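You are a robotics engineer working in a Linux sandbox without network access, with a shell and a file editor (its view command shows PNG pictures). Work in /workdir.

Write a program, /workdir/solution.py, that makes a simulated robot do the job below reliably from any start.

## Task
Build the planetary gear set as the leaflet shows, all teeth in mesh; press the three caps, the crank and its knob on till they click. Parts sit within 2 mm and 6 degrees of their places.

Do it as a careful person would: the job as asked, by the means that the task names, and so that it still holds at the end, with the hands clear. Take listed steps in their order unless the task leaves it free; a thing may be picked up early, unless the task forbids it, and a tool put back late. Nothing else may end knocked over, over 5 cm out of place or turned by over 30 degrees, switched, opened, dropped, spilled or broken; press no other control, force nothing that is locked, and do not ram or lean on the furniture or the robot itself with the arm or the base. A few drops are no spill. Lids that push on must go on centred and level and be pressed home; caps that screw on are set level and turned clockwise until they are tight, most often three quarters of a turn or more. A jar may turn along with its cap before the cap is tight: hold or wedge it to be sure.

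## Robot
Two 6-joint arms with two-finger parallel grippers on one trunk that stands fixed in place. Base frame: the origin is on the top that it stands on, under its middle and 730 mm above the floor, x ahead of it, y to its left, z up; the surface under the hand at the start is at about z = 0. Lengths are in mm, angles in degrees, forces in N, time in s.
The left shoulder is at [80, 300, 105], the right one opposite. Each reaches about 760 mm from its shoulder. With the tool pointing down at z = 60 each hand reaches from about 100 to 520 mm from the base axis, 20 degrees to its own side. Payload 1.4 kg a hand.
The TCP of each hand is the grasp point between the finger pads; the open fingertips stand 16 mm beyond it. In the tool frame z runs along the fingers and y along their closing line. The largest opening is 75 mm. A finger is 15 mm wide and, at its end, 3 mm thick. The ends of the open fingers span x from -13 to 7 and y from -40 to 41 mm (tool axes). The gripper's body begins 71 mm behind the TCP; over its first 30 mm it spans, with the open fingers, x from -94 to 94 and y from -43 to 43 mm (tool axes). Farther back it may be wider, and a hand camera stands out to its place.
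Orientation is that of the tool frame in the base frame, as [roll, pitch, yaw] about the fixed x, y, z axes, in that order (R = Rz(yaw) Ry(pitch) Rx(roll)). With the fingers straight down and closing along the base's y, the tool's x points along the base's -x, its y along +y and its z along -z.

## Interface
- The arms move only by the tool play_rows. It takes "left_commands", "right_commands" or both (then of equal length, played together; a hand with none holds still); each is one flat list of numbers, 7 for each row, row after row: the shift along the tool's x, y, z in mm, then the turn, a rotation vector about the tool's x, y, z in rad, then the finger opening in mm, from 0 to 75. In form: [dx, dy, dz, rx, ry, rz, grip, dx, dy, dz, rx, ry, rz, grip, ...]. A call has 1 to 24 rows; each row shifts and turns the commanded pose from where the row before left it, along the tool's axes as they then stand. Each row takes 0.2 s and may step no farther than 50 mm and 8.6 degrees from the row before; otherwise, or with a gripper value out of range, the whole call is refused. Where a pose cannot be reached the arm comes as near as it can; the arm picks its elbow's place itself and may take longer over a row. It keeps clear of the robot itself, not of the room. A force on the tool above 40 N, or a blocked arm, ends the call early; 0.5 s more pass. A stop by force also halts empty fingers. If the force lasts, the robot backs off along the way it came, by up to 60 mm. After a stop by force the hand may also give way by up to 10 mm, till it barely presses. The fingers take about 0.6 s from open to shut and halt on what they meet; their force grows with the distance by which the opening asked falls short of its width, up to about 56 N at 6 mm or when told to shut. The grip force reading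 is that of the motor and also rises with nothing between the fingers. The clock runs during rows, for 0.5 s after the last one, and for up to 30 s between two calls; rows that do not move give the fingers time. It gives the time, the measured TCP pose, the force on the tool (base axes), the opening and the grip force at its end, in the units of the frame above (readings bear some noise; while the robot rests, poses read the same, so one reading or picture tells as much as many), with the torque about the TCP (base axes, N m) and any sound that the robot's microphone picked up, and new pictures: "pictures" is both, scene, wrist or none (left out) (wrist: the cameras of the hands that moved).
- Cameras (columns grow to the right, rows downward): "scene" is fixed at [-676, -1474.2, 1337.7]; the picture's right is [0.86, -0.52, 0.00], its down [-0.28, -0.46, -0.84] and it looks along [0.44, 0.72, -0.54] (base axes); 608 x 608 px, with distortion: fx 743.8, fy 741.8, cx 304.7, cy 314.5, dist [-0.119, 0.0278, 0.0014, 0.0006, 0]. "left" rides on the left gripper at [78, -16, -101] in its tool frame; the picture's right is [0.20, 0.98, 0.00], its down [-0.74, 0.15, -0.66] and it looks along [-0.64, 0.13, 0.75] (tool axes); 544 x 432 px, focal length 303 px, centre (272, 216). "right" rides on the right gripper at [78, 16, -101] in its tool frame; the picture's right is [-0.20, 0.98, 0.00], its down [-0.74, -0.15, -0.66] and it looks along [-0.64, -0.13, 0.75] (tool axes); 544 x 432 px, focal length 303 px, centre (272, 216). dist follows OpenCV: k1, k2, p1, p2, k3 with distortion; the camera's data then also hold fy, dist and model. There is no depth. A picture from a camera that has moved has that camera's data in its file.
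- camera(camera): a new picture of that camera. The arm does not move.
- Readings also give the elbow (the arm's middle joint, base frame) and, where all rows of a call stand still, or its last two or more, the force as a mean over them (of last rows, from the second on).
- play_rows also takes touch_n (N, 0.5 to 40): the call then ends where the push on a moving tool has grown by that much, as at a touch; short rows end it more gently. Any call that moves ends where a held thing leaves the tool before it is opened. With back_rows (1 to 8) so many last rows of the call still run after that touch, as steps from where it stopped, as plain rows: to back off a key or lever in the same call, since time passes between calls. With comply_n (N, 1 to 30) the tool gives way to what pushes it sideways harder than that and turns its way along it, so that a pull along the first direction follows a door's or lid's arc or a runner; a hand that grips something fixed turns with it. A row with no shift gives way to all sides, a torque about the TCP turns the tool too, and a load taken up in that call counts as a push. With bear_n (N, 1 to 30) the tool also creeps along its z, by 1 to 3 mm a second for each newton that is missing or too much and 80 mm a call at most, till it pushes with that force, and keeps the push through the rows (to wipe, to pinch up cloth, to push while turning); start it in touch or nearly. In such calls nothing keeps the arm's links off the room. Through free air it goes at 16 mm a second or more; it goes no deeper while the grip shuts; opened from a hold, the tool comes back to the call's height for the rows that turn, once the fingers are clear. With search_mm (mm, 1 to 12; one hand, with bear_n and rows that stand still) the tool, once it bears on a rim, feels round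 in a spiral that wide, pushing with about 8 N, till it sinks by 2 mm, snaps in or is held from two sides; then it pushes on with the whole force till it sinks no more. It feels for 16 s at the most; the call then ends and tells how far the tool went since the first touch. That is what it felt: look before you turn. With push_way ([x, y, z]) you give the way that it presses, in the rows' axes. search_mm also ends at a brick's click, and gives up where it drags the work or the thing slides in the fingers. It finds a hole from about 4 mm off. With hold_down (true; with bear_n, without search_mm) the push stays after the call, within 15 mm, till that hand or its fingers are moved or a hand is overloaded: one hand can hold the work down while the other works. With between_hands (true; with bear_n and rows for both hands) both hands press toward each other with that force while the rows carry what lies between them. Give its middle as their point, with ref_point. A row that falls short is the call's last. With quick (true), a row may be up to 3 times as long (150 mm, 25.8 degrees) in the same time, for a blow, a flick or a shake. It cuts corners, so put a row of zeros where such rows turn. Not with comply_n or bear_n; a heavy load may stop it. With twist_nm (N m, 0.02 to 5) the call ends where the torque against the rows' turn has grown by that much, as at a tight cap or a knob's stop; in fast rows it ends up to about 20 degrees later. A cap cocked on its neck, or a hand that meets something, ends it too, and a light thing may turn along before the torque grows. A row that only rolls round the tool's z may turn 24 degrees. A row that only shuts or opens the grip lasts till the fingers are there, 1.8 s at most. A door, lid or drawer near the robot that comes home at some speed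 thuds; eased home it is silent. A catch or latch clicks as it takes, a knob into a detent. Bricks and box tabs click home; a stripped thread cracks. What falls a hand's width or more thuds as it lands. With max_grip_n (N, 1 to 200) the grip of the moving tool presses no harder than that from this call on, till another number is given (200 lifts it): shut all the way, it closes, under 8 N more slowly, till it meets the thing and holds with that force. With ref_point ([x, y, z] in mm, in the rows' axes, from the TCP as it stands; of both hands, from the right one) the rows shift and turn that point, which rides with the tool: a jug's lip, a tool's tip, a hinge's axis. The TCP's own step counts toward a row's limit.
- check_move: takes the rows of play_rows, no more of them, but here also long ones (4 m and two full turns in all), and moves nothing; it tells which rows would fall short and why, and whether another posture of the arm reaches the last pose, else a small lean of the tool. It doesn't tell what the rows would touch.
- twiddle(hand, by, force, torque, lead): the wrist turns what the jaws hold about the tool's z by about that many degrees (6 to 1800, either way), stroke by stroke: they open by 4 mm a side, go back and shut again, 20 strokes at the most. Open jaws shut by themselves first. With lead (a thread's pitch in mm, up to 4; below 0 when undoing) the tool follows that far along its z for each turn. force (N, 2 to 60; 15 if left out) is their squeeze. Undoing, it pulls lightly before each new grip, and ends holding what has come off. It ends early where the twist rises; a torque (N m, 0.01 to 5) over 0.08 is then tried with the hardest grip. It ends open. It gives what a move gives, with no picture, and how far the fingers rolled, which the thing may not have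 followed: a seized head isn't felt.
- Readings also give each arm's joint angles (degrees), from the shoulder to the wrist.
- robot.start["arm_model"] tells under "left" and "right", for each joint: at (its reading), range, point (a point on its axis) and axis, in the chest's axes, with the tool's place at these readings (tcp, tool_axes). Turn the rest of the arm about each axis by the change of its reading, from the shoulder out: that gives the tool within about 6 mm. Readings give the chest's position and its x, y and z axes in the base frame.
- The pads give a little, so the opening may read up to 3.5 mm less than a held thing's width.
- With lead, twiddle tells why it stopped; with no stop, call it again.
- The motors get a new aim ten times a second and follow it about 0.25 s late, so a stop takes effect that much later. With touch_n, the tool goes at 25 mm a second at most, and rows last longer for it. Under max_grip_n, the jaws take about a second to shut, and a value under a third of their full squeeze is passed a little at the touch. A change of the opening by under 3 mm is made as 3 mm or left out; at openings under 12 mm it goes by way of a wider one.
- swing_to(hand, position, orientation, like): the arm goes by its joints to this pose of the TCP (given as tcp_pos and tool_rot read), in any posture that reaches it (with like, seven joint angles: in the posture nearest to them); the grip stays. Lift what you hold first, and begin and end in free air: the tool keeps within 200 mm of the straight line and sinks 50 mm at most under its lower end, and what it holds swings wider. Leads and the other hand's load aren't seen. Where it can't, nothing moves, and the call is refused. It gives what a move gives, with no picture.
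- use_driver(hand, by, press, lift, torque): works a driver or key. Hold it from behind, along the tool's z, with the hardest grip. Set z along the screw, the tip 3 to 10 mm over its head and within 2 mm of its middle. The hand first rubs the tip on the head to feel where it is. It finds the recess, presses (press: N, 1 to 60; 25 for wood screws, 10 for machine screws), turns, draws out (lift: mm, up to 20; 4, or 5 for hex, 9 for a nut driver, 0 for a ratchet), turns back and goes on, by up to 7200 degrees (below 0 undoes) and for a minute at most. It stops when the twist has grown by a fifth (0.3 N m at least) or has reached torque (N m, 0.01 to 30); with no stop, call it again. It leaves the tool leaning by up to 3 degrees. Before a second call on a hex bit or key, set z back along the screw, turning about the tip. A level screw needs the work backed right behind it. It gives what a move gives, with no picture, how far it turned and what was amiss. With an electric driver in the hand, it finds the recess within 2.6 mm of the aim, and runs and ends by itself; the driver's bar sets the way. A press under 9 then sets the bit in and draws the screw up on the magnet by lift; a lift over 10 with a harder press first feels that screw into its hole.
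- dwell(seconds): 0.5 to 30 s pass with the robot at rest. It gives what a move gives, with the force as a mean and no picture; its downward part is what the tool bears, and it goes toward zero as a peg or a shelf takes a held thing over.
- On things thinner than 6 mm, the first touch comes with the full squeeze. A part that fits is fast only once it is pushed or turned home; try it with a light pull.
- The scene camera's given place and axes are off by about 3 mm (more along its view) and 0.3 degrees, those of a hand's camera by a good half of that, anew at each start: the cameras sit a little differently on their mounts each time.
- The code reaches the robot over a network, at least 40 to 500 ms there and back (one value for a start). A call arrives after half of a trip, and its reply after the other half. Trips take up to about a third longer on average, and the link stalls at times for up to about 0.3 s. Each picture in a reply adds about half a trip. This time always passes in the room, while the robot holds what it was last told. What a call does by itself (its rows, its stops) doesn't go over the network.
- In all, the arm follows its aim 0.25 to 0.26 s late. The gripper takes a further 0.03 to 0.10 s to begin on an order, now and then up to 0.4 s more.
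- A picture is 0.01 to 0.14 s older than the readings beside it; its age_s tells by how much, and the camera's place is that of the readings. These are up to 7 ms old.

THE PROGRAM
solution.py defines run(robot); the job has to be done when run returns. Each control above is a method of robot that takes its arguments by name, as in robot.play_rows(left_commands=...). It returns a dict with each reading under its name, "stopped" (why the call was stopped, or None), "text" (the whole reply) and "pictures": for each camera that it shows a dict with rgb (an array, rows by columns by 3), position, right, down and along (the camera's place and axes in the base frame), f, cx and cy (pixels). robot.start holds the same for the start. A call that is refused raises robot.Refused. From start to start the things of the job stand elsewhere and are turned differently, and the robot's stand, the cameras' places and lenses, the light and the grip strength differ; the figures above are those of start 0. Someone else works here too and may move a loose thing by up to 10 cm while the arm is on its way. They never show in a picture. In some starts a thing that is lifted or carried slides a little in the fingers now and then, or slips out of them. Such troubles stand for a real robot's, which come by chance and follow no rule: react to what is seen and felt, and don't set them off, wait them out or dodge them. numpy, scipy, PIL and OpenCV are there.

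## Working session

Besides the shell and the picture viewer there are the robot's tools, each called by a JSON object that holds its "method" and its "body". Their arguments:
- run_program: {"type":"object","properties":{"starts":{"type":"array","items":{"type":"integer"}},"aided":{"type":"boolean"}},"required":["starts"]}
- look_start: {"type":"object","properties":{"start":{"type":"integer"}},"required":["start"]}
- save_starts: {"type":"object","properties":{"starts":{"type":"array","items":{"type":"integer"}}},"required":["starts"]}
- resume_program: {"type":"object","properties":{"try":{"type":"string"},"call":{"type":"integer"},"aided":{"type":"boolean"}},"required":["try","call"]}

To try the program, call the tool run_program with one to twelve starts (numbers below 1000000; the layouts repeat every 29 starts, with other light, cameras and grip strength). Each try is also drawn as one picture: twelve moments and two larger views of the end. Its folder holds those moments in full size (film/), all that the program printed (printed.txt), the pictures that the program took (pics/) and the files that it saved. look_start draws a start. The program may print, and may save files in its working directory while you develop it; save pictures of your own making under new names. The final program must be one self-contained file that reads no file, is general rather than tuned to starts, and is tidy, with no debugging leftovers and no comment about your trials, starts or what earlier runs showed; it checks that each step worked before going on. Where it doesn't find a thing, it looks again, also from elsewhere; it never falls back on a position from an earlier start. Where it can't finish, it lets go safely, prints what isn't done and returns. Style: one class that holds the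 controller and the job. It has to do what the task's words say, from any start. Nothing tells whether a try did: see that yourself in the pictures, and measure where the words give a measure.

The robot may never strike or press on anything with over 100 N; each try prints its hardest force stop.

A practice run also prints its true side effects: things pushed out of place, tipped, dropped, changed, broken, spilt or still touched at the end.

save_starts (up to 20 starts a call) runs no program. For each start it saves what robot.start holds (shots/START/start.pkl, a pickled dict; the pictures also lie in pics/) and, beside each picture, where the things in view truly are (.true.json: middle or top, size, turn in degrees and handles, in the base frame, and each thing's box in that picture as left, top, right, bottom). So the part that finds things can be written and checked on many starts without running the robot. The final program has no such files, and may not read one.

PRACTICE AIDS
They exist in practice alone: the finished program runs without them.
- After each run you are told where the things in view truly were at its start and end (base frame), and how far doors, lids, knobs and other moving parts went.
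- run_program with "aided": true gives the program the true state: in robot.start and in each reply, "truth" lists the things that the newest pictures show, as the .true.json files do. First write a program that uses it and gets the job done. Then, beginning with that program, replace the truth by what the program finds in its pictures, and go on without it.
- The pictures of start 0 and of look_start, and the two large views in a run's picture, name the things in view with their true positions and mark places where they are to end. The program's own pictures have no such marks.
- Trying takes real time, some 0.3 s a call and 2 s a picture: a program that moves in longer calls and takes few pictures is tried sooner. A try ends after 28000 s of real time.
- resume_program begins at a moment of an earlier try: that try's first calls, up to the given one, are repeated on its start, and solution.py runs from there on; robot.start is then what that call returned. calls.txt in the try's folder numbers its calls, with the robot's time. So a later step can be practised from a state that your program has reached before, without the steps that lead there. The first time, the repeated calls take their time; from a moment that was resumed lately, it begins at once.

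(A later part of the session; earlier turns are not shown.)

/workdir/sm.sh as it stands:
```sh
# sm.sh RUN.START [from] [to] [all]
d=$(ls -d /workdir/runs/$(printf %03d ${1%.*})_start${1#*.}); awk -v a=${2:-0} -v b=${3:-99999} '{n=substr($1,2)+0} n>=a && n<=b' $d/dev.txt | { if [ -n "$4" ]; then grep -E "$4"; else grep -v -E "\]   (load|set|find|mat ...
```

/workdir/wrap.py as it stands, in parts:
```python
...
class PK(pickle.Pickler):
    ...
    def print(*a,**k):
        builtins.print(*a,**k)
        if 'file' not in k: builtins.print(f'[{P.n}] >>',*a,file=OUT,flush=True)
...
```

{"method": "run_program", "body": {"starts": [1,2,3,4,5,6,7,8]}}

```text
start 1: the program ran to its end; ended at 835 s after 444 calls; force stops 0; side effects: none; picture: runs/034_start1/film.png
truly, at the start (base frame, mm): gear base middle [360.0, 40.0, 18.0], turned -90.0 degrees; ring gear middle [332.0, 255.0, 6.0], turned -102.0 degrees; planet gear middle [328.0, -229.0, 6.0], turned 12.0 degrees; planet gear middle [340.0, 139.0, 6.0], turned 7.0 degrees; planet gear middle [188.0, 4.0, 6.0], turned -13.0 degrees; sun gear middle [307.0, -119.0, 21.0], turned -71.0 degrees; planet carrier middle [131.0, 134.0, 4.0], turned 128.0 degrees; pin cap middle [257.0, 89.0, 6.0], turned 140.0 degrees; pin cap middle [231.0, 198.0, 6.0], turned -76.0 degrees; pin cap middle [263.0, -266.0, 6.0], turned -4.0 degrees; crank arm middle [245.0, -165.0, 9.0], turned -93.0 degrees; crank knob middle [245.0, 46.0, 7.0], turned -134.0 degrees; square stem middle [435.0, -330.0, 60.0], turned -90.0 degrees; vise head middle [340.0, -305.0, 23.0], turned -98.0 degrees; brass sleeve middle [350.0, -375.0, 18.0], turned -82.0 degrees; rotary crank middle [267.0, -319.0, 12.0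], turned -80.0 degrees
truly, at the end (base frame, mm): gear base middle [368.0, 4.0, 18.0], turned -89.0 degrees; ring gear middle [374.0, 2.0, 17.0], turned -20.0 degrees; planet gear middle [328.0, -229.0, 6.0], turned 12.0 degrees; planet gear middle [340.0, 139.0, 6.0], turned 7.0 degrees; planet gear middle [188.0, 4.0, 6.0], turned -13.0 degrees; planet carrier middle [131.0, 134.0, 4.0], turned 128.0 degrees; pin cap middle [257.0, 89.0, 6.0], turned 140.0 degrees; pin cap middle [231.0, 198.0, 6.0], turned -76.0 degrees; pin cap middle [263.0, -266.0, 6.0], turned -4.0 degrees; crank knob middle [245.0, 46.0, 7.0], turned -134.0 degrees; knurled nut middle [270.0, -400.0, 7.0], turned 90.0 degrees; brass sleeve middle [350.0, -375.0, 18.0], turned -82.0 degrees; rotary crank middle [267.0, -319.0, 12.0], turned -80.0 degrees; jaw shaft middle [255.0, -530.0, 24.0], turned 90.0 degrees; vise head middle [340.0, -305.0, 23.0], turned -98.0 degrees; vise pedestal middle [370.0, -520.0, 16.0], turned -90.0 degrees
DROP ring gear 84
Setback: the ring gear slipped out of the fingers.
Setback: the set has been moved.
Setback: the set is not to be seen.
Setback: the set is not to be seen.
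Setback: the set has been moved.
Setback: the set has been moved.
Setback: the set has been moved.
Setback: the set has been moved.
Setback: the set has been moved.
Setback: the set is not to be seen.
Setback: the set is not to be seen.
ENOUGH 0
Not done: ring gear, planet gear, planet gear, planet gear, sun gear, planet carrier, pin cap, pin cap, pin cap, crank, crank knob.

start 2: the program ran to its end; ended at 876 s after 470 calls; force stops 0; side effects: none; picture: runs/034_start2/film.png
truly, at the start (base frame, mm): gear base middle [347.0, 20.0, 18.0], turned -78.0 degrees; ring gear middle [286.0, 312.0, 6.0], turned 173.0 degrees; planet gear middle [242.0, -140.0, 6.0], turned 16.0 degrees; planet gear middle [198.0, -224.0, 6.0], turned 141.0 degrees; planet gear middle [466.0, -20.0, 6.0], turned 94.0 degrees; sun gear middle [217.0, -26.0, 21.0], turned -22.0 degrees; planet carrier middle [128.0, 89.0, 4.0], turned -49.0 degrees; pin cap middle [392.0, 188.0, 6.0], turned -83.0 degrees; pin cap middle [374.0, -168.0, 6.0], turned -97.0 degrees; pin cap middle [447.0, -265.0, 6.0], turned 141.0 degrees; crank arm middle [217.0, 76.0, 9.0], turned 88.0 degrees; crank knob middle [373.0, -257.0, 7.0], turned -93.0 degrees; square stem middle [435.0, -330.0, 60.0], turned -90.0 degrees; vise head middle [340.0, -305.0, 23.0], turned -98.0 degrees; brass sleeve middle [350.0, -375.0, 18.0], turned -82.0 degrees; rotary crank middle [267.0, -319.0, 12.0], turned -80.0 degrees
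truly, at the end (base frame, mm): gear base middle [347.0, 20.0, 18.0], turned -78.0 degrees; ring gear middle [332.0, 66.0, 21.0], turned -46.0 degrees; planet gear middle [242.0, -140.0, 6.0], turned 16.0 degrees; planet gear middle [198.0, -224.0, 6.0], turned 141.0 degrees; planet gear middle [466.0, -20.0, 6.0], turned 94.0 degrees; sun gear middle [217.0, -26.0, 21.0], turned -22.0 degrees; planet carrier middle [128.0, 89.0, 4.0], turned -49.0 degrees; pin cap middle [392.0, 188.0, 6.0], turned -83.0 degrees; pin cap middle [374.0, -168.0, 6.0], turned -97.0 degrees; pin cap middle [447.0, -265.0, 6.0], turned 141.0 degrees; crank arm middle [217.0, 76.0, 9.0], turned 88.0 degrees; crank knob middle [373.0, -257.0, 7.0], turned -93.0 degrees; knurled nut middle [270.0, -400.0, 7.0], turned 90.0 degrees; jaw shaft middle [255.0, -530.0, 24.0], turned 90.0 degrees; brass sleeve middle [350.0, -375.0, 18.0], turned -82.0 degrees; rotary crank middle [267.0, -319.0, 12.0], turned -80.0 degrees
DROP ring gear 40
Setback: the ring gear slipped out of the fingers.
Setback: the ring gear is no longer there.
Setback: the ring gear is not to be seen.
Setback: the ring gear is not to be seen.
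Setback: the ring gear is not to be seen.
Setback: the ring gear is not to be seen.
Setback: the ring gear is not to be seen.
ENOUGH 0
Not done: ring gear, planet gear, planet gear, planet gear, sun gear, planet carrier, pin cap, pin cap, pin cap, crank, crank knob.

start 3: the program ran to its end; ended at 362 s after 229 calls; force stops 0; side effects: none; picture: runs/034_start3/film.png
truly, at the start (base frame, mm): gear base middle [401.0, 70.0, 18.0], turned -81.0 degrees; ring gear middle [433.0, 229.0, 6.0], turned -87.0 degrees; planet gear middle [333.0, -41.0, 6.0], turned -138.0 degrees; planet gear middle [398.0, -196.0, 6.0], turned 162.0 degrees; planet gear middle [335.0, -111.0, 6.0], turned -157.0 degrees; sun gear middle [185.0, -93.0, 21.0], turned 114.0 degrees; planet carrier middle [418.0, -69.0, 4.0], turned 126.0 degrees; pin cap middle [295.0, -214.0, 6.0], turned -144.0 degrees; pin cap middle [476.0, -154.0, 6.0], turned -86.0 degrees; pin cap middle [390.0, -142.0, 6.0], turned 164.0 degrees; crank arm middle [258.0, -121.0, 9.0], turned 113.0 degrees; crank knob middle [277.0, 123.0, 7.0], turned 152.0 degrees; vise head middle [390.0, -305.0, 23.0], turned -98.0 degrees; square stem middle [485.0, -330.0, 60.0], turned -90.0 degrees; brass sleeve middle [400.0, -375.0, 18.0], turned -82.0 degrees; rotary crank middle [317.0, -319.0, 12.0], turned -80.0 degrees
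truly, at the end (base frame, mm): gear base middle [402.0, 70.0, 18.0], turned -80.0 degrees; ring gear middle [403.0, 70.0, 15.0], turned 9.0 degrees; planet gear middle [333.0, -41.0, 6.0], turned -138.0 degrees; planet gear middle [398.0, -196.0, 6.0], turned 162.0 degrees; planet gear middle [335.0, -111.0, 6.0], turned -157.0 degrees; sun gear middle [185.0, -93.0, 21.0], turned 114.0 degrees; planet carrier middle [418.0, -69.0, 4.0], turned 126.0 degrees; pin cap middle [295.0, -214.0, 6.0], turned -144.0 degrees; pin cap middle [476.0, -154.0, 6.0], turned -86.0 degrees; pin cap middle [390.0, -142.0, 6.0], turned 164.0 degrees; crank arm middle [258.0, -121.0, 9.0], turned 113.0 degrees; crank knob middle [277.0, 123.0, 7.0], turned 152.0 degrees; knurled nut middle [320.0, -400.0, 7.0], turned 90.0 degrees; rotary crank middle [317.0, -319.0, 12.0], turned -80.0 degrees; jaw shaft middle [305.0, -530.0, 24.0], turned 90.0 degrees; brass sleeve middle [400.0, -375.0, 18.0], turned -82.0 degrees
DROP ring gear 52
Setback: the ring gear slipped out of the fingers.
Setback: something is in the way of the left hand.
Setback: the ring gear cannot be fitted as it is held.
ENOUGH 1
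Not done: planet gear, planet gear, planet gear, sun gear, planet carrier, pin cap, pin cap, pin cap, crank, crank knob.

start 4: the program ran to its end; ended at 1030 s after 460 calls; force stops 0; side effects: none; picture: runs/034_start4/film.png
truly, at the start (base frame, mm): gear base middle [398.0, 31.0, 18.0], turned -86.0 degrees; ring gear middle [426.0, 194.0, 6.0], turned -173.0 degrees; planet gear middle [187.0, 105.0, 6.0], turned 34.0 degrees; planet gear middle [110.0, -22.0, 6.0], turned 169.0 degrees; planet gear middle [548.0, -210.0, 6.0], turned 17.0 degrees; planet carrier middle [541.0, 325.0, 4.0], turned -23.0 degrees; pin cap middle [514.0, -69.0, 6.0], turned -117.0 degrees; pin cap middle [280.0, 37.0, 6.0], turned 134.0 degrees; pin cap middle [218.0, -22.0, 6.0], turned 146.0 degrees; crank arm middle [299.0, -135.0, 9.0], turned 124.0 degrees; crank knob middle [454.0, -63.0, 7.0], turned -57.0 degrees; vise head middle [390.0, -305.0, 23.0], turned -98.0 degrees; square stem middle [485.0, -330.0, 60.0], turned -90.0 degrees; brass sleeve middle [400.0, -375.0, 18.0], turned -82.0 degrees; rotary crank middle [317.0, -319.0, 12.0], turned -80.0 degrees; knurled nut middle [320.0, -400.0, 7.0], turned 90.0 degrees
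truly, at the end (base frame, mm): gear base middle [398.0, 31.0, 18.0], turned -86.0 degrees; ring gear middle [405.0, 89.0, 26.0], turned -171.0 degrees; planet gear middle [187.0, 105.0, 6.0], turned 34.0 degrees; planet gear middle [110.0, -22.0, 6.0], turned 169.0 degrees; planet carrier middle [541.0, 325.0, 4.0], turned -23.0 degrees; pin cap middle [514.0, -69.0, 6.0], turned -117.0 degrees; pin cap middle [280.0, 37.0, 6.0], turned 134.0 degrees; pin cap middle [218.0, -22.0, 6.0], turned 146.0 degrees; crank arm middle [299.0, -135.0, 9.0], turned 124.0 degrees; crank knob middle [454.0, -63.0, 7.0], turned -57.0 degrees; knurled nut middle [320.0, -400.0, 7.0], turned 90.0 degrees; jaw shaft middle [305.0, -530.0, 24.0], turned 90.0 degrees; rotary crank middle [317.0, -319.0, 12.0], turned -80.0 degrees; brass sleeve middle [400.0, -375.0, 18.0], turned -82.0 degrees; vise head middle [390.0, -305.0, 23.0], turned -98.0 degrees; vise pedestal middle [420.0, -520.0, 16.0], turned -90.0 degrees
DROP ring gear 64
Setback: the ring gear slipped out of the fingers.
Setback: the ring gear is no longer there.
Setback: the ring gear is not to be seen.
Setback: the ring gear is not to be seen.
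Setback: the ring gear is not to be seen.
Setback: the ring gear is not to be seen.
Setback: the ring gear is not to be seen.
ENOUGH 0
Not done: ring gear, planet gear, planet gear, planet gear, sun gear, planet carrier, pin cap, pin cap, pin cap, crank, crank knob.

start 5: the program ran to its end; ended at 397 s after 214 calls; force stops 0; side effects: none; picture: runs/034_start5/film.png
truly, at the start (base frame, mm): gear base middle [418.0, -31.0, 18.0], turned -88.0 degrees; ring gear middle [394.0, 264.0, 6.0], turned 102.0 degrees; planet gear middle [235.0, -182.0, 6.0], turned -57.0 degrees; planet gear middle [294.0, -58.0, 6.0], turned 73.0 degrees; planet gear middle [432.0, -145.0, 6.0], turned 83.0 degrees; sun gear middle [219.0, -28.0, 21.0], turned 64.0 degrees; planet carrier middle [266.0, 203.0, 4.0], turned -172.0 degrees; pin cap middle [252.0, 116.0, 6.0], turned -22.0 degrees; pin cap middle [290.0, 30.0, 6.0], turned 121.0 degrees; pin cap middle [494.0, 110.0, 6.0], turned -37.0 degrees; crank arm middle [152.0, -23.0, 9.0], turned 80.0 degrees; crank knob middle [324.0, -253.0, 7.0], turned 119.0 degrees; vise head middle [390.0, -355.0, 23.0], turned -98.0 degrees; rotary crank middle [317.0, -369.0, 12.0], turned -80.0 degrees; brass sleeve middle [400.0, -425.0, 18.0], turned -82.0 degrees; knurled nut middle [320.0, -450.0, 7.0], turned 90.0 degrees
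truly, at the end (base frame, mm): gear base middle [418.0, -31.0, 18.0], turned -88.0 degrees; ring gear middle [417.0, -32.0, 15.0], turned -118.0 degrees; planet gear middle [235.0, -182.0, 6.0], turned -57.0 degrees; planet gear middle [294.0, -58.0, 6.0], turned 73.0 degrees; planet gear middle [432.0, -145.0, 6.0], turned 83.0 degrees; sun gear middle [219.0, -28.0, 21.0], turned 64.0 degrees; planet carrier middle [266.0, 203.0, 4.0], turned -172.0 degrees; pin cap middle [252.0, 116.0, 6.0], turned -22.0 degrees; pin cap middle [290.0, 30.0, 6.0], turned 121.0 degrees; pin cap middle [494.0, 110.0, 6.0], turned -37.0 degrees; crank arm middle [152.0, -23.0, 9.0], turned 80.0 degrees; crank knob middle [324.0, -253.0, 7.0], turned 119.0 degrees; rotary crank middle [317.0, -369.0, 12.0], turned -80.0 degrees; knurled nut middle [320.0, -450.0, 7.0], turned 90.0 degrees; vise head middle [390.0, -355.0, 23.0], turned -98.0 degrees; brass sleeve middle [400.0, -425.0, 18.0], turned -82.0 degrees
DROP ring gear 94
Setback: the ring gear slipped out of the fingers.
Setback: the ring gear cannot be fitted as it is held.
ENOUGH 1
Not done: planet gear, planet gear, planet gear, sun gear, planet carrier, pin cap, pin cap, pin cap, crank, crank knob.

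start 6: the program ran to its end; ended at 356 s after 204 calls; force stops 0; side effects: none; picture: runs/034_start6/film.png
truly, at the start (base frame, mm): gear base middle [371.0, -63.0, 18.0], turned -113.0 degrees; ring gear middle [402.0, 214.0, 6.0], turned -128.0 degrees; planet gear middle [120.0, -80.0, 6.0], turned 90.0 degrees; planet gear middle [236.0, 4.0, 6.0], turned -141.0 degrees; planet gear middle [175.0, -166.0, 6.0], turned -62.0 degrees; sun gear middle [419.0, -212.0, 21.0], turned 151.0 degrees; planet carrier middle [153.0, 47.0, 4.0], turned 93.0 degrees; pin cap middle [271.0, 142.0, 6.0], turned 180.0 degrees; pin cap middle [352.0, -227.0, 6.0], turned -158.0 degrees; pin cap middle [397.0, 73.0, 6.0], turned -18.0 degrees; crank arm middle [387.0, -320.0, 9.0], turned -106.0 degrees; crank knob middle [251.0, -57.0, 7.0], turned 134.0 degrees; square stem middle [435.0, -380.0, 60.0], turned -90.0 degrees; vise head middle [340.0, -355.0, 23.0], turned -98.0 degrees; brass sleeve middle [350.0, -425.0, 18.0], turned -82.0 degrees; rotary crank middle [267.0, -369.0, 12.0], turned -80.0 degrees
truly, at the end (base frame, mm): gear base middle [369.0, -67.0, 18.0], turned -112.0 degrees; ring gear middle [369.0, -67.0, 15.0], turned -2.0 degrees; planet gear middle [120.0, -80.0, 6.0], turned 90.0 degrees; planet gear middle [236.0, 4.0, 6.0], turned -141.0 degrees; planet gear middle [175.0, -166.0, 6.0], turned -62.0 degrees; sun gear middle [419.0, -212.0, 21.0], turned 151.0 degrees; planet carrier middle [153.0, 47.0, 4.0], turned 93.0 degrees; pin cap middle [271.0, 142.0, 6.0], turned 180.0 degrees; pin cap middle [352.0, -227.0, 6.0], turned -158.0 degrees; pin cap middle [398.0, 83.0, 6.0], turned -18.0 degrees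; crank arm middle [387.0, -320.0, 9.0], turned -106.0 degrees; crank knob middle [251.0, -57.0, 7.0], turned 134.0 degrees; rotary crank middle [267.0, -369.0, 12.0], turned -80.0 degrees; knurled nut middle [270.0, -450.0, 7.0], turned 90.0 degrees; brass sleeve middle [350.0, -425.0, 18.0], turned -82.0 degrees; vise head middle [340.0, -355.0, 23.0], turned -98.0 degrees
DROP ring gear 74
Setback: the ring gear slipped out of the fingers.
Setback: the ring gear cannot be fitted as it is held.
ENOUGH 1
Not done: planet gear, planet gear, planet gear, sun gear, planet carrier, pin cap, pin cap, pin cap, crank, crank knob.

start 7: the program ran to its end; ended at 851 s after 475 calls; force stops 0; side effects: none; picture: runs/034_start7/film.png
truly, at the start (base frame, mm): gear base middle [421.0, 206.0, 18.0], turned 1.0 degrees; ring gear middle [140.0, 46.0, 6.0], turned 82.0 degrees; planet gear middle [381.0, -53.0, 6.0], turned -88.0 degrees; planet gear middle [315.0, -227.0, 6.0], turned -170.0 degrees; planet gear middle [501.0, -264.0, 6.0], turned 4.0 degrees; sun gear middle [281.0, -31.0, 21.0], turned 178.0 degrees; planet carrier middle [239.0, 266.0, 4.0], turned 114.0 degrees; pin cap middle [424.0, -76.0, 6.0], turned -95.0 degrees; pin cap middle [359.0, -253.0, 6.0], turned 12.0 degrees; crank arm middle [222.0, -269.0, 9.0], turned -153.0 degrees; crank knob middle [239.0, -136.0, 7.0], turned 89.0 degrees; square stem middle [435.0, -380.0, 60.0], turned -90.0 degrees; vise head middle [340.0, -355.0, 23.0], turned -98.0 degrees; brass sleeve middle [350.0, -425.0, 18.0], turned -82.0 degrees; rotary crank middle [267.0, -369.0, 12.0], turned -80.0 degrees; knurled nut middle [270.0, -450.0, 7.0], turned 90.0 degrees
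truly, at the end (base frame, mm): gear base middle [421.0, 206.0, 18.0], turned 1.0 degrees; ring gear middle [421.0, 213.0, 18.0], turned -170.0 degrees; planet gear middle [381.0, -53.0, 6.0], turned -88.0 degrees; planet gear middle [315.0, -227.0, 6.0], turned -170.0 degrees; planet gear middle [501.0, -264.0, 6.0], turned 4.0 degrees; sun gear middle [281.0, -31.0, 21.0], turned 178.0 degrees; planet carrier middle [239.0, 266.0, 4.0], turned 114.0 degrees; pin cap middle [424.0, -76.0, 6.0], turned -95.0 degrees; pin cap middle [359.0, -253.0, 6.0], turned 12.0 degrees; pin cap middle [387.0, -6.0, 6.0], turned 163.0 degrees; crank arm middle [222.0, -269.0, 9.0], turned -153.0 degrees; crank knob middle [239.0, -136.0, 7.0], turned 89.0 degrees; knurled nut middle [270.0, -450.0, 7.0], turned 90.0 degrees; rotary crank middle [267.0, -369.0, 12.0], turned -80.0 degrees; jaw shaft middle [255.0, -580.0, 24.0], turned 90.0 degrees; brass sleeve middle [350.0, -425.0, 18.0], turned -82.0 degrees
DROP ring gear 108
Setback: the ring gear slipped out of the fingers.
Setback: the set is not to be seen.
Setback: the set is not to be seen.
Setback: the set is not to be seen.
Setback: the set is not to be seen.
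Setback: the set is not to be seen.
ENOUGH 0
Not done: ring gear, planet gear, planet gear, planet gear, sun gear, planet carrier, pin cap, pin cap, pin cap, crank, crank knob.

start 8: the program ran to its end; ended at 822 s after 455 calls; force stops 0; side effects: none; picture: runs/034_start8/film.png
truly, at the start (base frame, mm): gear base middle [359.0, 4.0, 18.0], turned -55.0 degrees; ring gear middle [414.0, 217.0, 6.0], turned -78.0 degrees; planet gear middle [220.0, -86.0, 6.0], turned 85.0 degrees; planet gear middle [199.0, -152.0, 6.0], turned 70.0 degrees; planet gear middle [201.0, -246.0, 6.0], turned 156.0 degrees; sun gear middle [318.0, -273.0, 21.0], turned 174.0 degrees; planet carrier middle [200.0, 71.0, 4.0], turned 21.0 degrees; pin cap middle [373.0, 126.0, 6.0], turned -177.0 degrees; pin cap middle [303.0, 161.0, 6.0], turned 141.0 degrees; pin cap middle [475.0, -57.0, 6.0], turned -177.0 degrees; crank arm middle [321.0, -176.0, 9.0], turned 36.0 degrees; crank knob middle [236.0, -33.0, 7.0], turned -125.0 degrees; square stem middle [435.0, -380.0, 60.0], turned -90.0 degrees; vise head middle [340.0, -355.0, 23.0], turned -98.0 degrees; brass sleeve middle [350.0, -425.0, 18.0], turned -82.0 degrees; rotary crank middle [267.0, -369.0, 12.0], turned -80.0 degrees
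truly, at the end (base frame, mm): gear base middle [359.0, 4.0, 18.0], turned -55.0 degrees; ring gear middle [369.0, 31.0, 25.0], turned -71.0 degrees; planet gear middle [220.0, -86.0, 6.0], turned 85.0 degrees; planet gear middle [199.0, -152.0, 6.0], turned 70.0 degrees; planet gear middle [201.0, -246.0, 6.0], turned 156.0 degrees; sun gear middle [318.0, -273.0, 21.0], turned 174.0 degrees; planet carrier middle [200.0, 71.0, 4.0], turned 21.0 degrees; pin cap middle [475.0, -57.0, 6.0], turned -177.0 degrees; crank arm middle [321.0, -176.0, 9.0], turned 36.0 degrees; crank knob middle [236.0, -33.0, 7.0], turned -125.0 degrees; knurled nut middle [270.0, -450.0, 7.0], turned 90.0 degrees; rotary crank middle [267.0, -369.0, 12.0], turned -80.0 degrees; brass sleeve middle [350.0, -425.0, 18.0], turned -82.0 degrees; vise head middle [340.0, -355.0, 23.0], turned -98.0 degrees; jaw shaft middle [255.0, -580.0, 24.0], turned 90.0 degrees; square stem middle [435.0, -380.0, 60.0], turned -90.0 degrees
DROP ring gear 25
Setback: the ring gear slipped out of the fingers.
Setback: no hand can take the ring gear to its place.
Setback: the ring gear is not to be seen.
Setback: the ring gear is not to be seen.
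Setback: the ring gear is not to be seen.
Setback: the ring gear is not to be seen.
Setback: the ring gear is not to be seen.
ENOUGH 0
Not done: ring gear, planet gear, planet gear, planet gear, sun gear, planet carrier, pin cap, pin cap, pin cap, crank, crank knob.
```

```bash
cd /workdir && W=150 sh sm.sh 34.7 60 260 "DROP|>>|PLAN|base|ring|set |load|find|OVERSEE" | head -44; echo; W=150 sh sm.sh 34.1 60 220 "DROP|>>|PLAN|base|ring|set |load|find|OVERSEE" | head -30; cat sh.py dbg.py
```

```text
[64 114]   find (157.2,45.2 h1.6) moved 0.2 
[67 117]   find (157.3,45.4 h1.8) moved 0.3 
[73 123]   load [-0.69  0.21 -0.48 -0.28  0.02 -6.18] 0.96/426 SLID 
[74 128] DROP ring 108 50 (346.8,148.4,49.8 h7.7 t0.3)
[74] >> DROP ring 108
[77] >> Setback: the ring slipped out of the fingers.
[131 210]     base (440.1,203.3 h91.1) 2.37 [ 0.37 -0.37]
[131 210]     ring (348.0,147.4 h4.8) 3.15 
[131 210] PLAN ring (348.0,147.4 h4.8) left (355,196,18 yaw-10 pitch-0) 
[134 246]   set (439.0,202.7,-0.2 h91.1 t0.2) 0.74/130 [] [ 0.37 -0.37]
[134 246]   find (344.9,146.8 h4.9) moved 3.1 
[141 252]   set (439.0,202.7,-0.2 h91.1 t0.2) None [] [ 0.37 -0.37]
[141 252]   find (344.9,147.1 h4.8) moved 0.3 
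[144 254]   set (439.0,202.7,-0.2 h91.1 t0.2) None [] [ 0.37 -0.37]
[144 254]   find (345.3,147.7 h4.8) moved 0.7 
[148 259]   load [-0. -0.  0.  0.  0.  0.] 0.04/19  
[152 267]   load [-0. -0.  0.  0.  0.  0.] 0.04/17  
[152 267]   set (438.4,204.6,0.1 h91.2) 0.98/160 [] [ 0.86 -0.86]
[158 273]   set (438.1,204.0,0.5 h91.0 t0.2) 1.00/98 [] [ 1.34 -1.34]
[161 275]   set (437.8,203.3,0.5 h91.0 t0.2) 0.99/95 [] [ 1.78 -1.78]
[176 289]   set (437.8,203.3,0.5 h91.0 t0.2) None [10.0] [ 1.78 -1.78]
[177 293] OVERSEE left (437,217,99 yaw90 pitch-10)
[179 294]   set (437.8,203.3,0.5 h91.0 t0.2) None [10.0] [ 1.78 -1.78]
[179] >> Setback: the set is not to be seen.
[233 372]     base (441.7,210.2 h91.2) 2.37 [ 1.78 -1.78]
[235 411] OVERSEE left (434,199,98 yaw-120 pitch-10)
[237 412]   set (441.7,210.2 h91.2) None [10.0] [ 1.78 -1.78]
[238 414] OVERSEE left (434,199,99 yaw-120 pitch-10)
[240 415]   set (441.7,210.2 h91.2) None [10.0] [ 1.78 -1.78]
[240] >> Setback: the set is not to be seen.

[61 120]     base (352.2,36.4 h-1.0) 7.78 [ 0.61 -0.61]
[61 120]     ring (325.5,253.3 h6.8) 2.18 
[61 120] PLAN ring (325.5,253.3 h6.8) left (374,265,18 yaw-78 pitch-0) 
[66 135]   find (325.1,252.9 h6.7) moved 0.5 
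[73 141]   find (325.3,253.6 h6.9) moved 0.7 
[77 144]   find (325.3,253.5 h6.9) moved 0.1 
[81 149]   load [ 0.18  0.25 -0.23 -0.06  0.24 -1.39] 0.97/460  
[82 152] DROP ring 84 50 (342.6,120.1,49.1 h8.2 t0.4)
[82] >> DROP ring 84
[85] >> Setback: the ring slipped out of the fingers.
[139 235]     base (352.2,36.1 h-1.1) 5.02 [ 0.49 -0.49]
[139 235]     ring (346.0,123.1 h1.0) 3.08 
[139 235] PLAN ring (346.0,123.1 h1.0) left (395,130,18 yaw-84 pitch-0) 
[143 273]   find (341.8,121.6 h0.9) moved 4.4 
[150 279]   find (342.6,121.8 h1.0) moved 0.8 
[154 283]   find (342.6,122.0 h0.8) moved 0.2 
[158 288]   load [ 0.  0. -0.  0.  0.  0.] 0.02/11  
[162 297]   load [ 0.  0. -0.  0.  0.  0.] 0.02/11  
[162 297]   set (350.6,35.4,-0.3 h-0.8 t0.3) None [] [ 1.12 -1.12]
[163 302] OVERSEE left (358,49,94 yaw60 pitch-10)
[165 304]   load [ 0.  0. -0.  0.  0.  0.] 0.03/13  
[165 304]   set (350.6,35.4,-0.3 h-0.8 t0.3) None [] [ 1.12 -1.12]
[165] >> Setback: the set has been moved.
[168 311]   load [ 0.  0. -0.  0.  0.  0.] 0.02/8  
[168 311]   set (358.2,0.1,-0.3 h-0.2 t0.4) 0.95/153 [] [ 0.19 -0.19]
[174 317]   set (358.1,0.6,1.0 h0.3 t0.2) 0.88/69 [] [ 0.54 -0.54]
[186 330]   set (358.1,0.6,1.0 h0.3 t0.2) None [70.0] [ 0.54 -0.54]
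[187 334] OVERSEE left (368,10,97 yaw45 pitch-10)
[189 336]   set (358.1,0.6,1.0 h0.3 t0.2) None [70.0] [ 0.54 -0.54]
[189] >> Setback: the set is not to be seen.
"sh.py cols half RUN.START n n ..."
from dbg import *
ims=[]
for a in sys.argv[3:]:
    if '.' in a: run=a
    else: ims.append(show(run,int(a),1560//int(sys.argv[1]),int(sys.argv[2])))
sheet(ims,int(sys.argv[1]))
import glob,json,os
exec(open('/workdir/clean.py').read()+open('/workdir/wrap.py').read())
from pic import pics,rundir
src=open('/workdir/off.py').read(); exec(src[src.index('def sheet'):src.index('def svviews')])
class Replay:
    Refused=Exception
    def __init__(s,run,n): s.run=run; s.n=n; s.log=pickle.load(open(run+'/log.pkl','rb')); s.start=s.log[0]; s.files=pics(run)
    def picture(s,n):
        f=s.files[n]; d=json.load(open(f[:-3]+'json')); d['rgb']=cv2.imread(f)[...,::-1].copy(); d.update(s.log[n].get('_cam',{})); return d
    def camera(s,camera):
        s.n+=1
        while s.n not in s.files: s.n+=1
        return {'pictures':{camera:s.picture(s.n)}}
    def dwell(s,seconds):
        if s.log[s.n+1]['_name']=='dwell': s.n+=1
        n=s.n
        while s.log[n].get('_name','play_rows')=='camera': n-=1
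        return s.log[n]
    def play_rows(s,**k):
        if s.log[s.n+1]['_name']=='play_rows': s.n+=1
        n=s.n
        while s.log[n].get('_name','play_rows')!='play_rows': n-=1
        return s.log[n]
def at(run,n):
    "state before camera call n -> g, arm"
    global P,OUT
    run=rundir(run); m=n-1-(not os.path.exists(f'{run}/look{n-1}.pkl')); r=Replay(run,m); P=Proxy(r); P.n=m; OUT=sys.stdout
    g=loadstate(f'{run}/look{m}.pkl'); return g,g.arms['right' in r.files[n]]
def looks(run): return sorted(pics(rundir(run)))
def gray(v,m,box,size=420):
    w=Record(**v.__dict__); w.image=np.dstack([m*255]*3); return w
def show(run,n,size=390,half=55,inspect=True,gam=.75):
    global OUT
    n=max(k for k in looks(run) if k<=n); g,arm=at(run,n); OUT=open('/dev/null','w')
    try: v=g.inspect(arm) if inspect else g.look(arm)
    except Setback as e: g,arm=at(run,n); OUT=open('/dev/null','w'); v=g.look(arm)
    items=[(fingers(v.opening),v.tool,v.hand*0)]
    if arm.held: items.append((arm.held.kind.shape,v.tool@arm.in_hand,v.hand))
    else: items+=[(p.kind.shape,p.pose,v.hidden) for p in g.loose if math.dist(p.pose[:3,3],v.tool[:3,3])<90]
    if g.base and math.dist(g.base.pose[:2,3],v.tool[:2,3])<90:
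        M=g.members(v,g.base.pose); items+=[(m.kind.shape,g.base.pose@m.seat,m.hidden) for m in M]
    c=project(v,apply(v.tool,[0,0,14])); return overlay(v,items,size,np.r_[c-half,c+half],gam,f'{run} {n}')
```

```bash
cd /workdir && python - <<'E'
import glob,re,collections,numpy as np
S=collections.defaultdict(list); Z=collections.defaultdict(list)
for f in sorted(glob.glob('runs/03[1-3]_*/dev.txt')):
    k=None
    for l in open(f):
        m=re.search(r'PLAN ([a-z ]+) \(',l)
        if m: k=m[1]
        if '  load ' in l:
            m=re.search(r'\] (\d\.\d\d)/(\d+)',l); S[k].append((float(m[1]),int(m[2])) if m else (0,0))
        m=re.search(r'SEAT ([a-z ]+) (\S+) (\w+)',l)
        if m: Z[m[1]].append(np.nan if m[2]=='None' else float(m[2]))
for k,v in S.items():
    v=np.array(v); print(k,len(v),'share pct',np.percentile(v[:,0],[0,2,10,50]).round(2),'count',np.percentile(v[:,1],[0,10,50]),'| seat',len(Z[k]),'none',np.isnan(Z[k]).sum(),np.nanpercentile(Z[k],[0,50,90,100]).round(1))
E
```

```text
ring gear 47 share pct [0.08 0.83 0.93 0.95] count [ 38.  349.6 380. ] | seat 21 none 0 [0.3 0.5 1.  1. ]
planet gear 135 share pct [0.51 0.7  0.78 0.96] count [ 41.   81.4 105. ] | seat 63 none 0 [-1.   0.2  0.4  0.5]
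sun gear 44 share pct [0.84 0.9  0.93 0.98] count [72.  88.6 96.5] | seat 21 none 0 [-0.3 -0.1  0.2  0.6]
planet carrier 45 share pct [0.64 0.72 0.83 0.93] count [ 39.   45.4 177. ] | seat 21 none 0 [0.2 0.7 0.9 0.9]
pin cap 128 share pct [0.41 0.56 0.76 1.  ] count [ 7. 13. 17.] | seat 63 none 0 [-1.9 -0.5 -0.3  3.2]
crank 54 share pct [0.73 0.88 0.9  0.99] count [33.  39.6 69. ] | seat 21 none 0 [-0.3  0.2  0.8  1.2]
crank knob 64 share pct [0.53 0.56 0.6  0.96] count [10.  11.3 18. ] | seat 36 none 1 [-2.6 -0.2  1.3  2. ]
```

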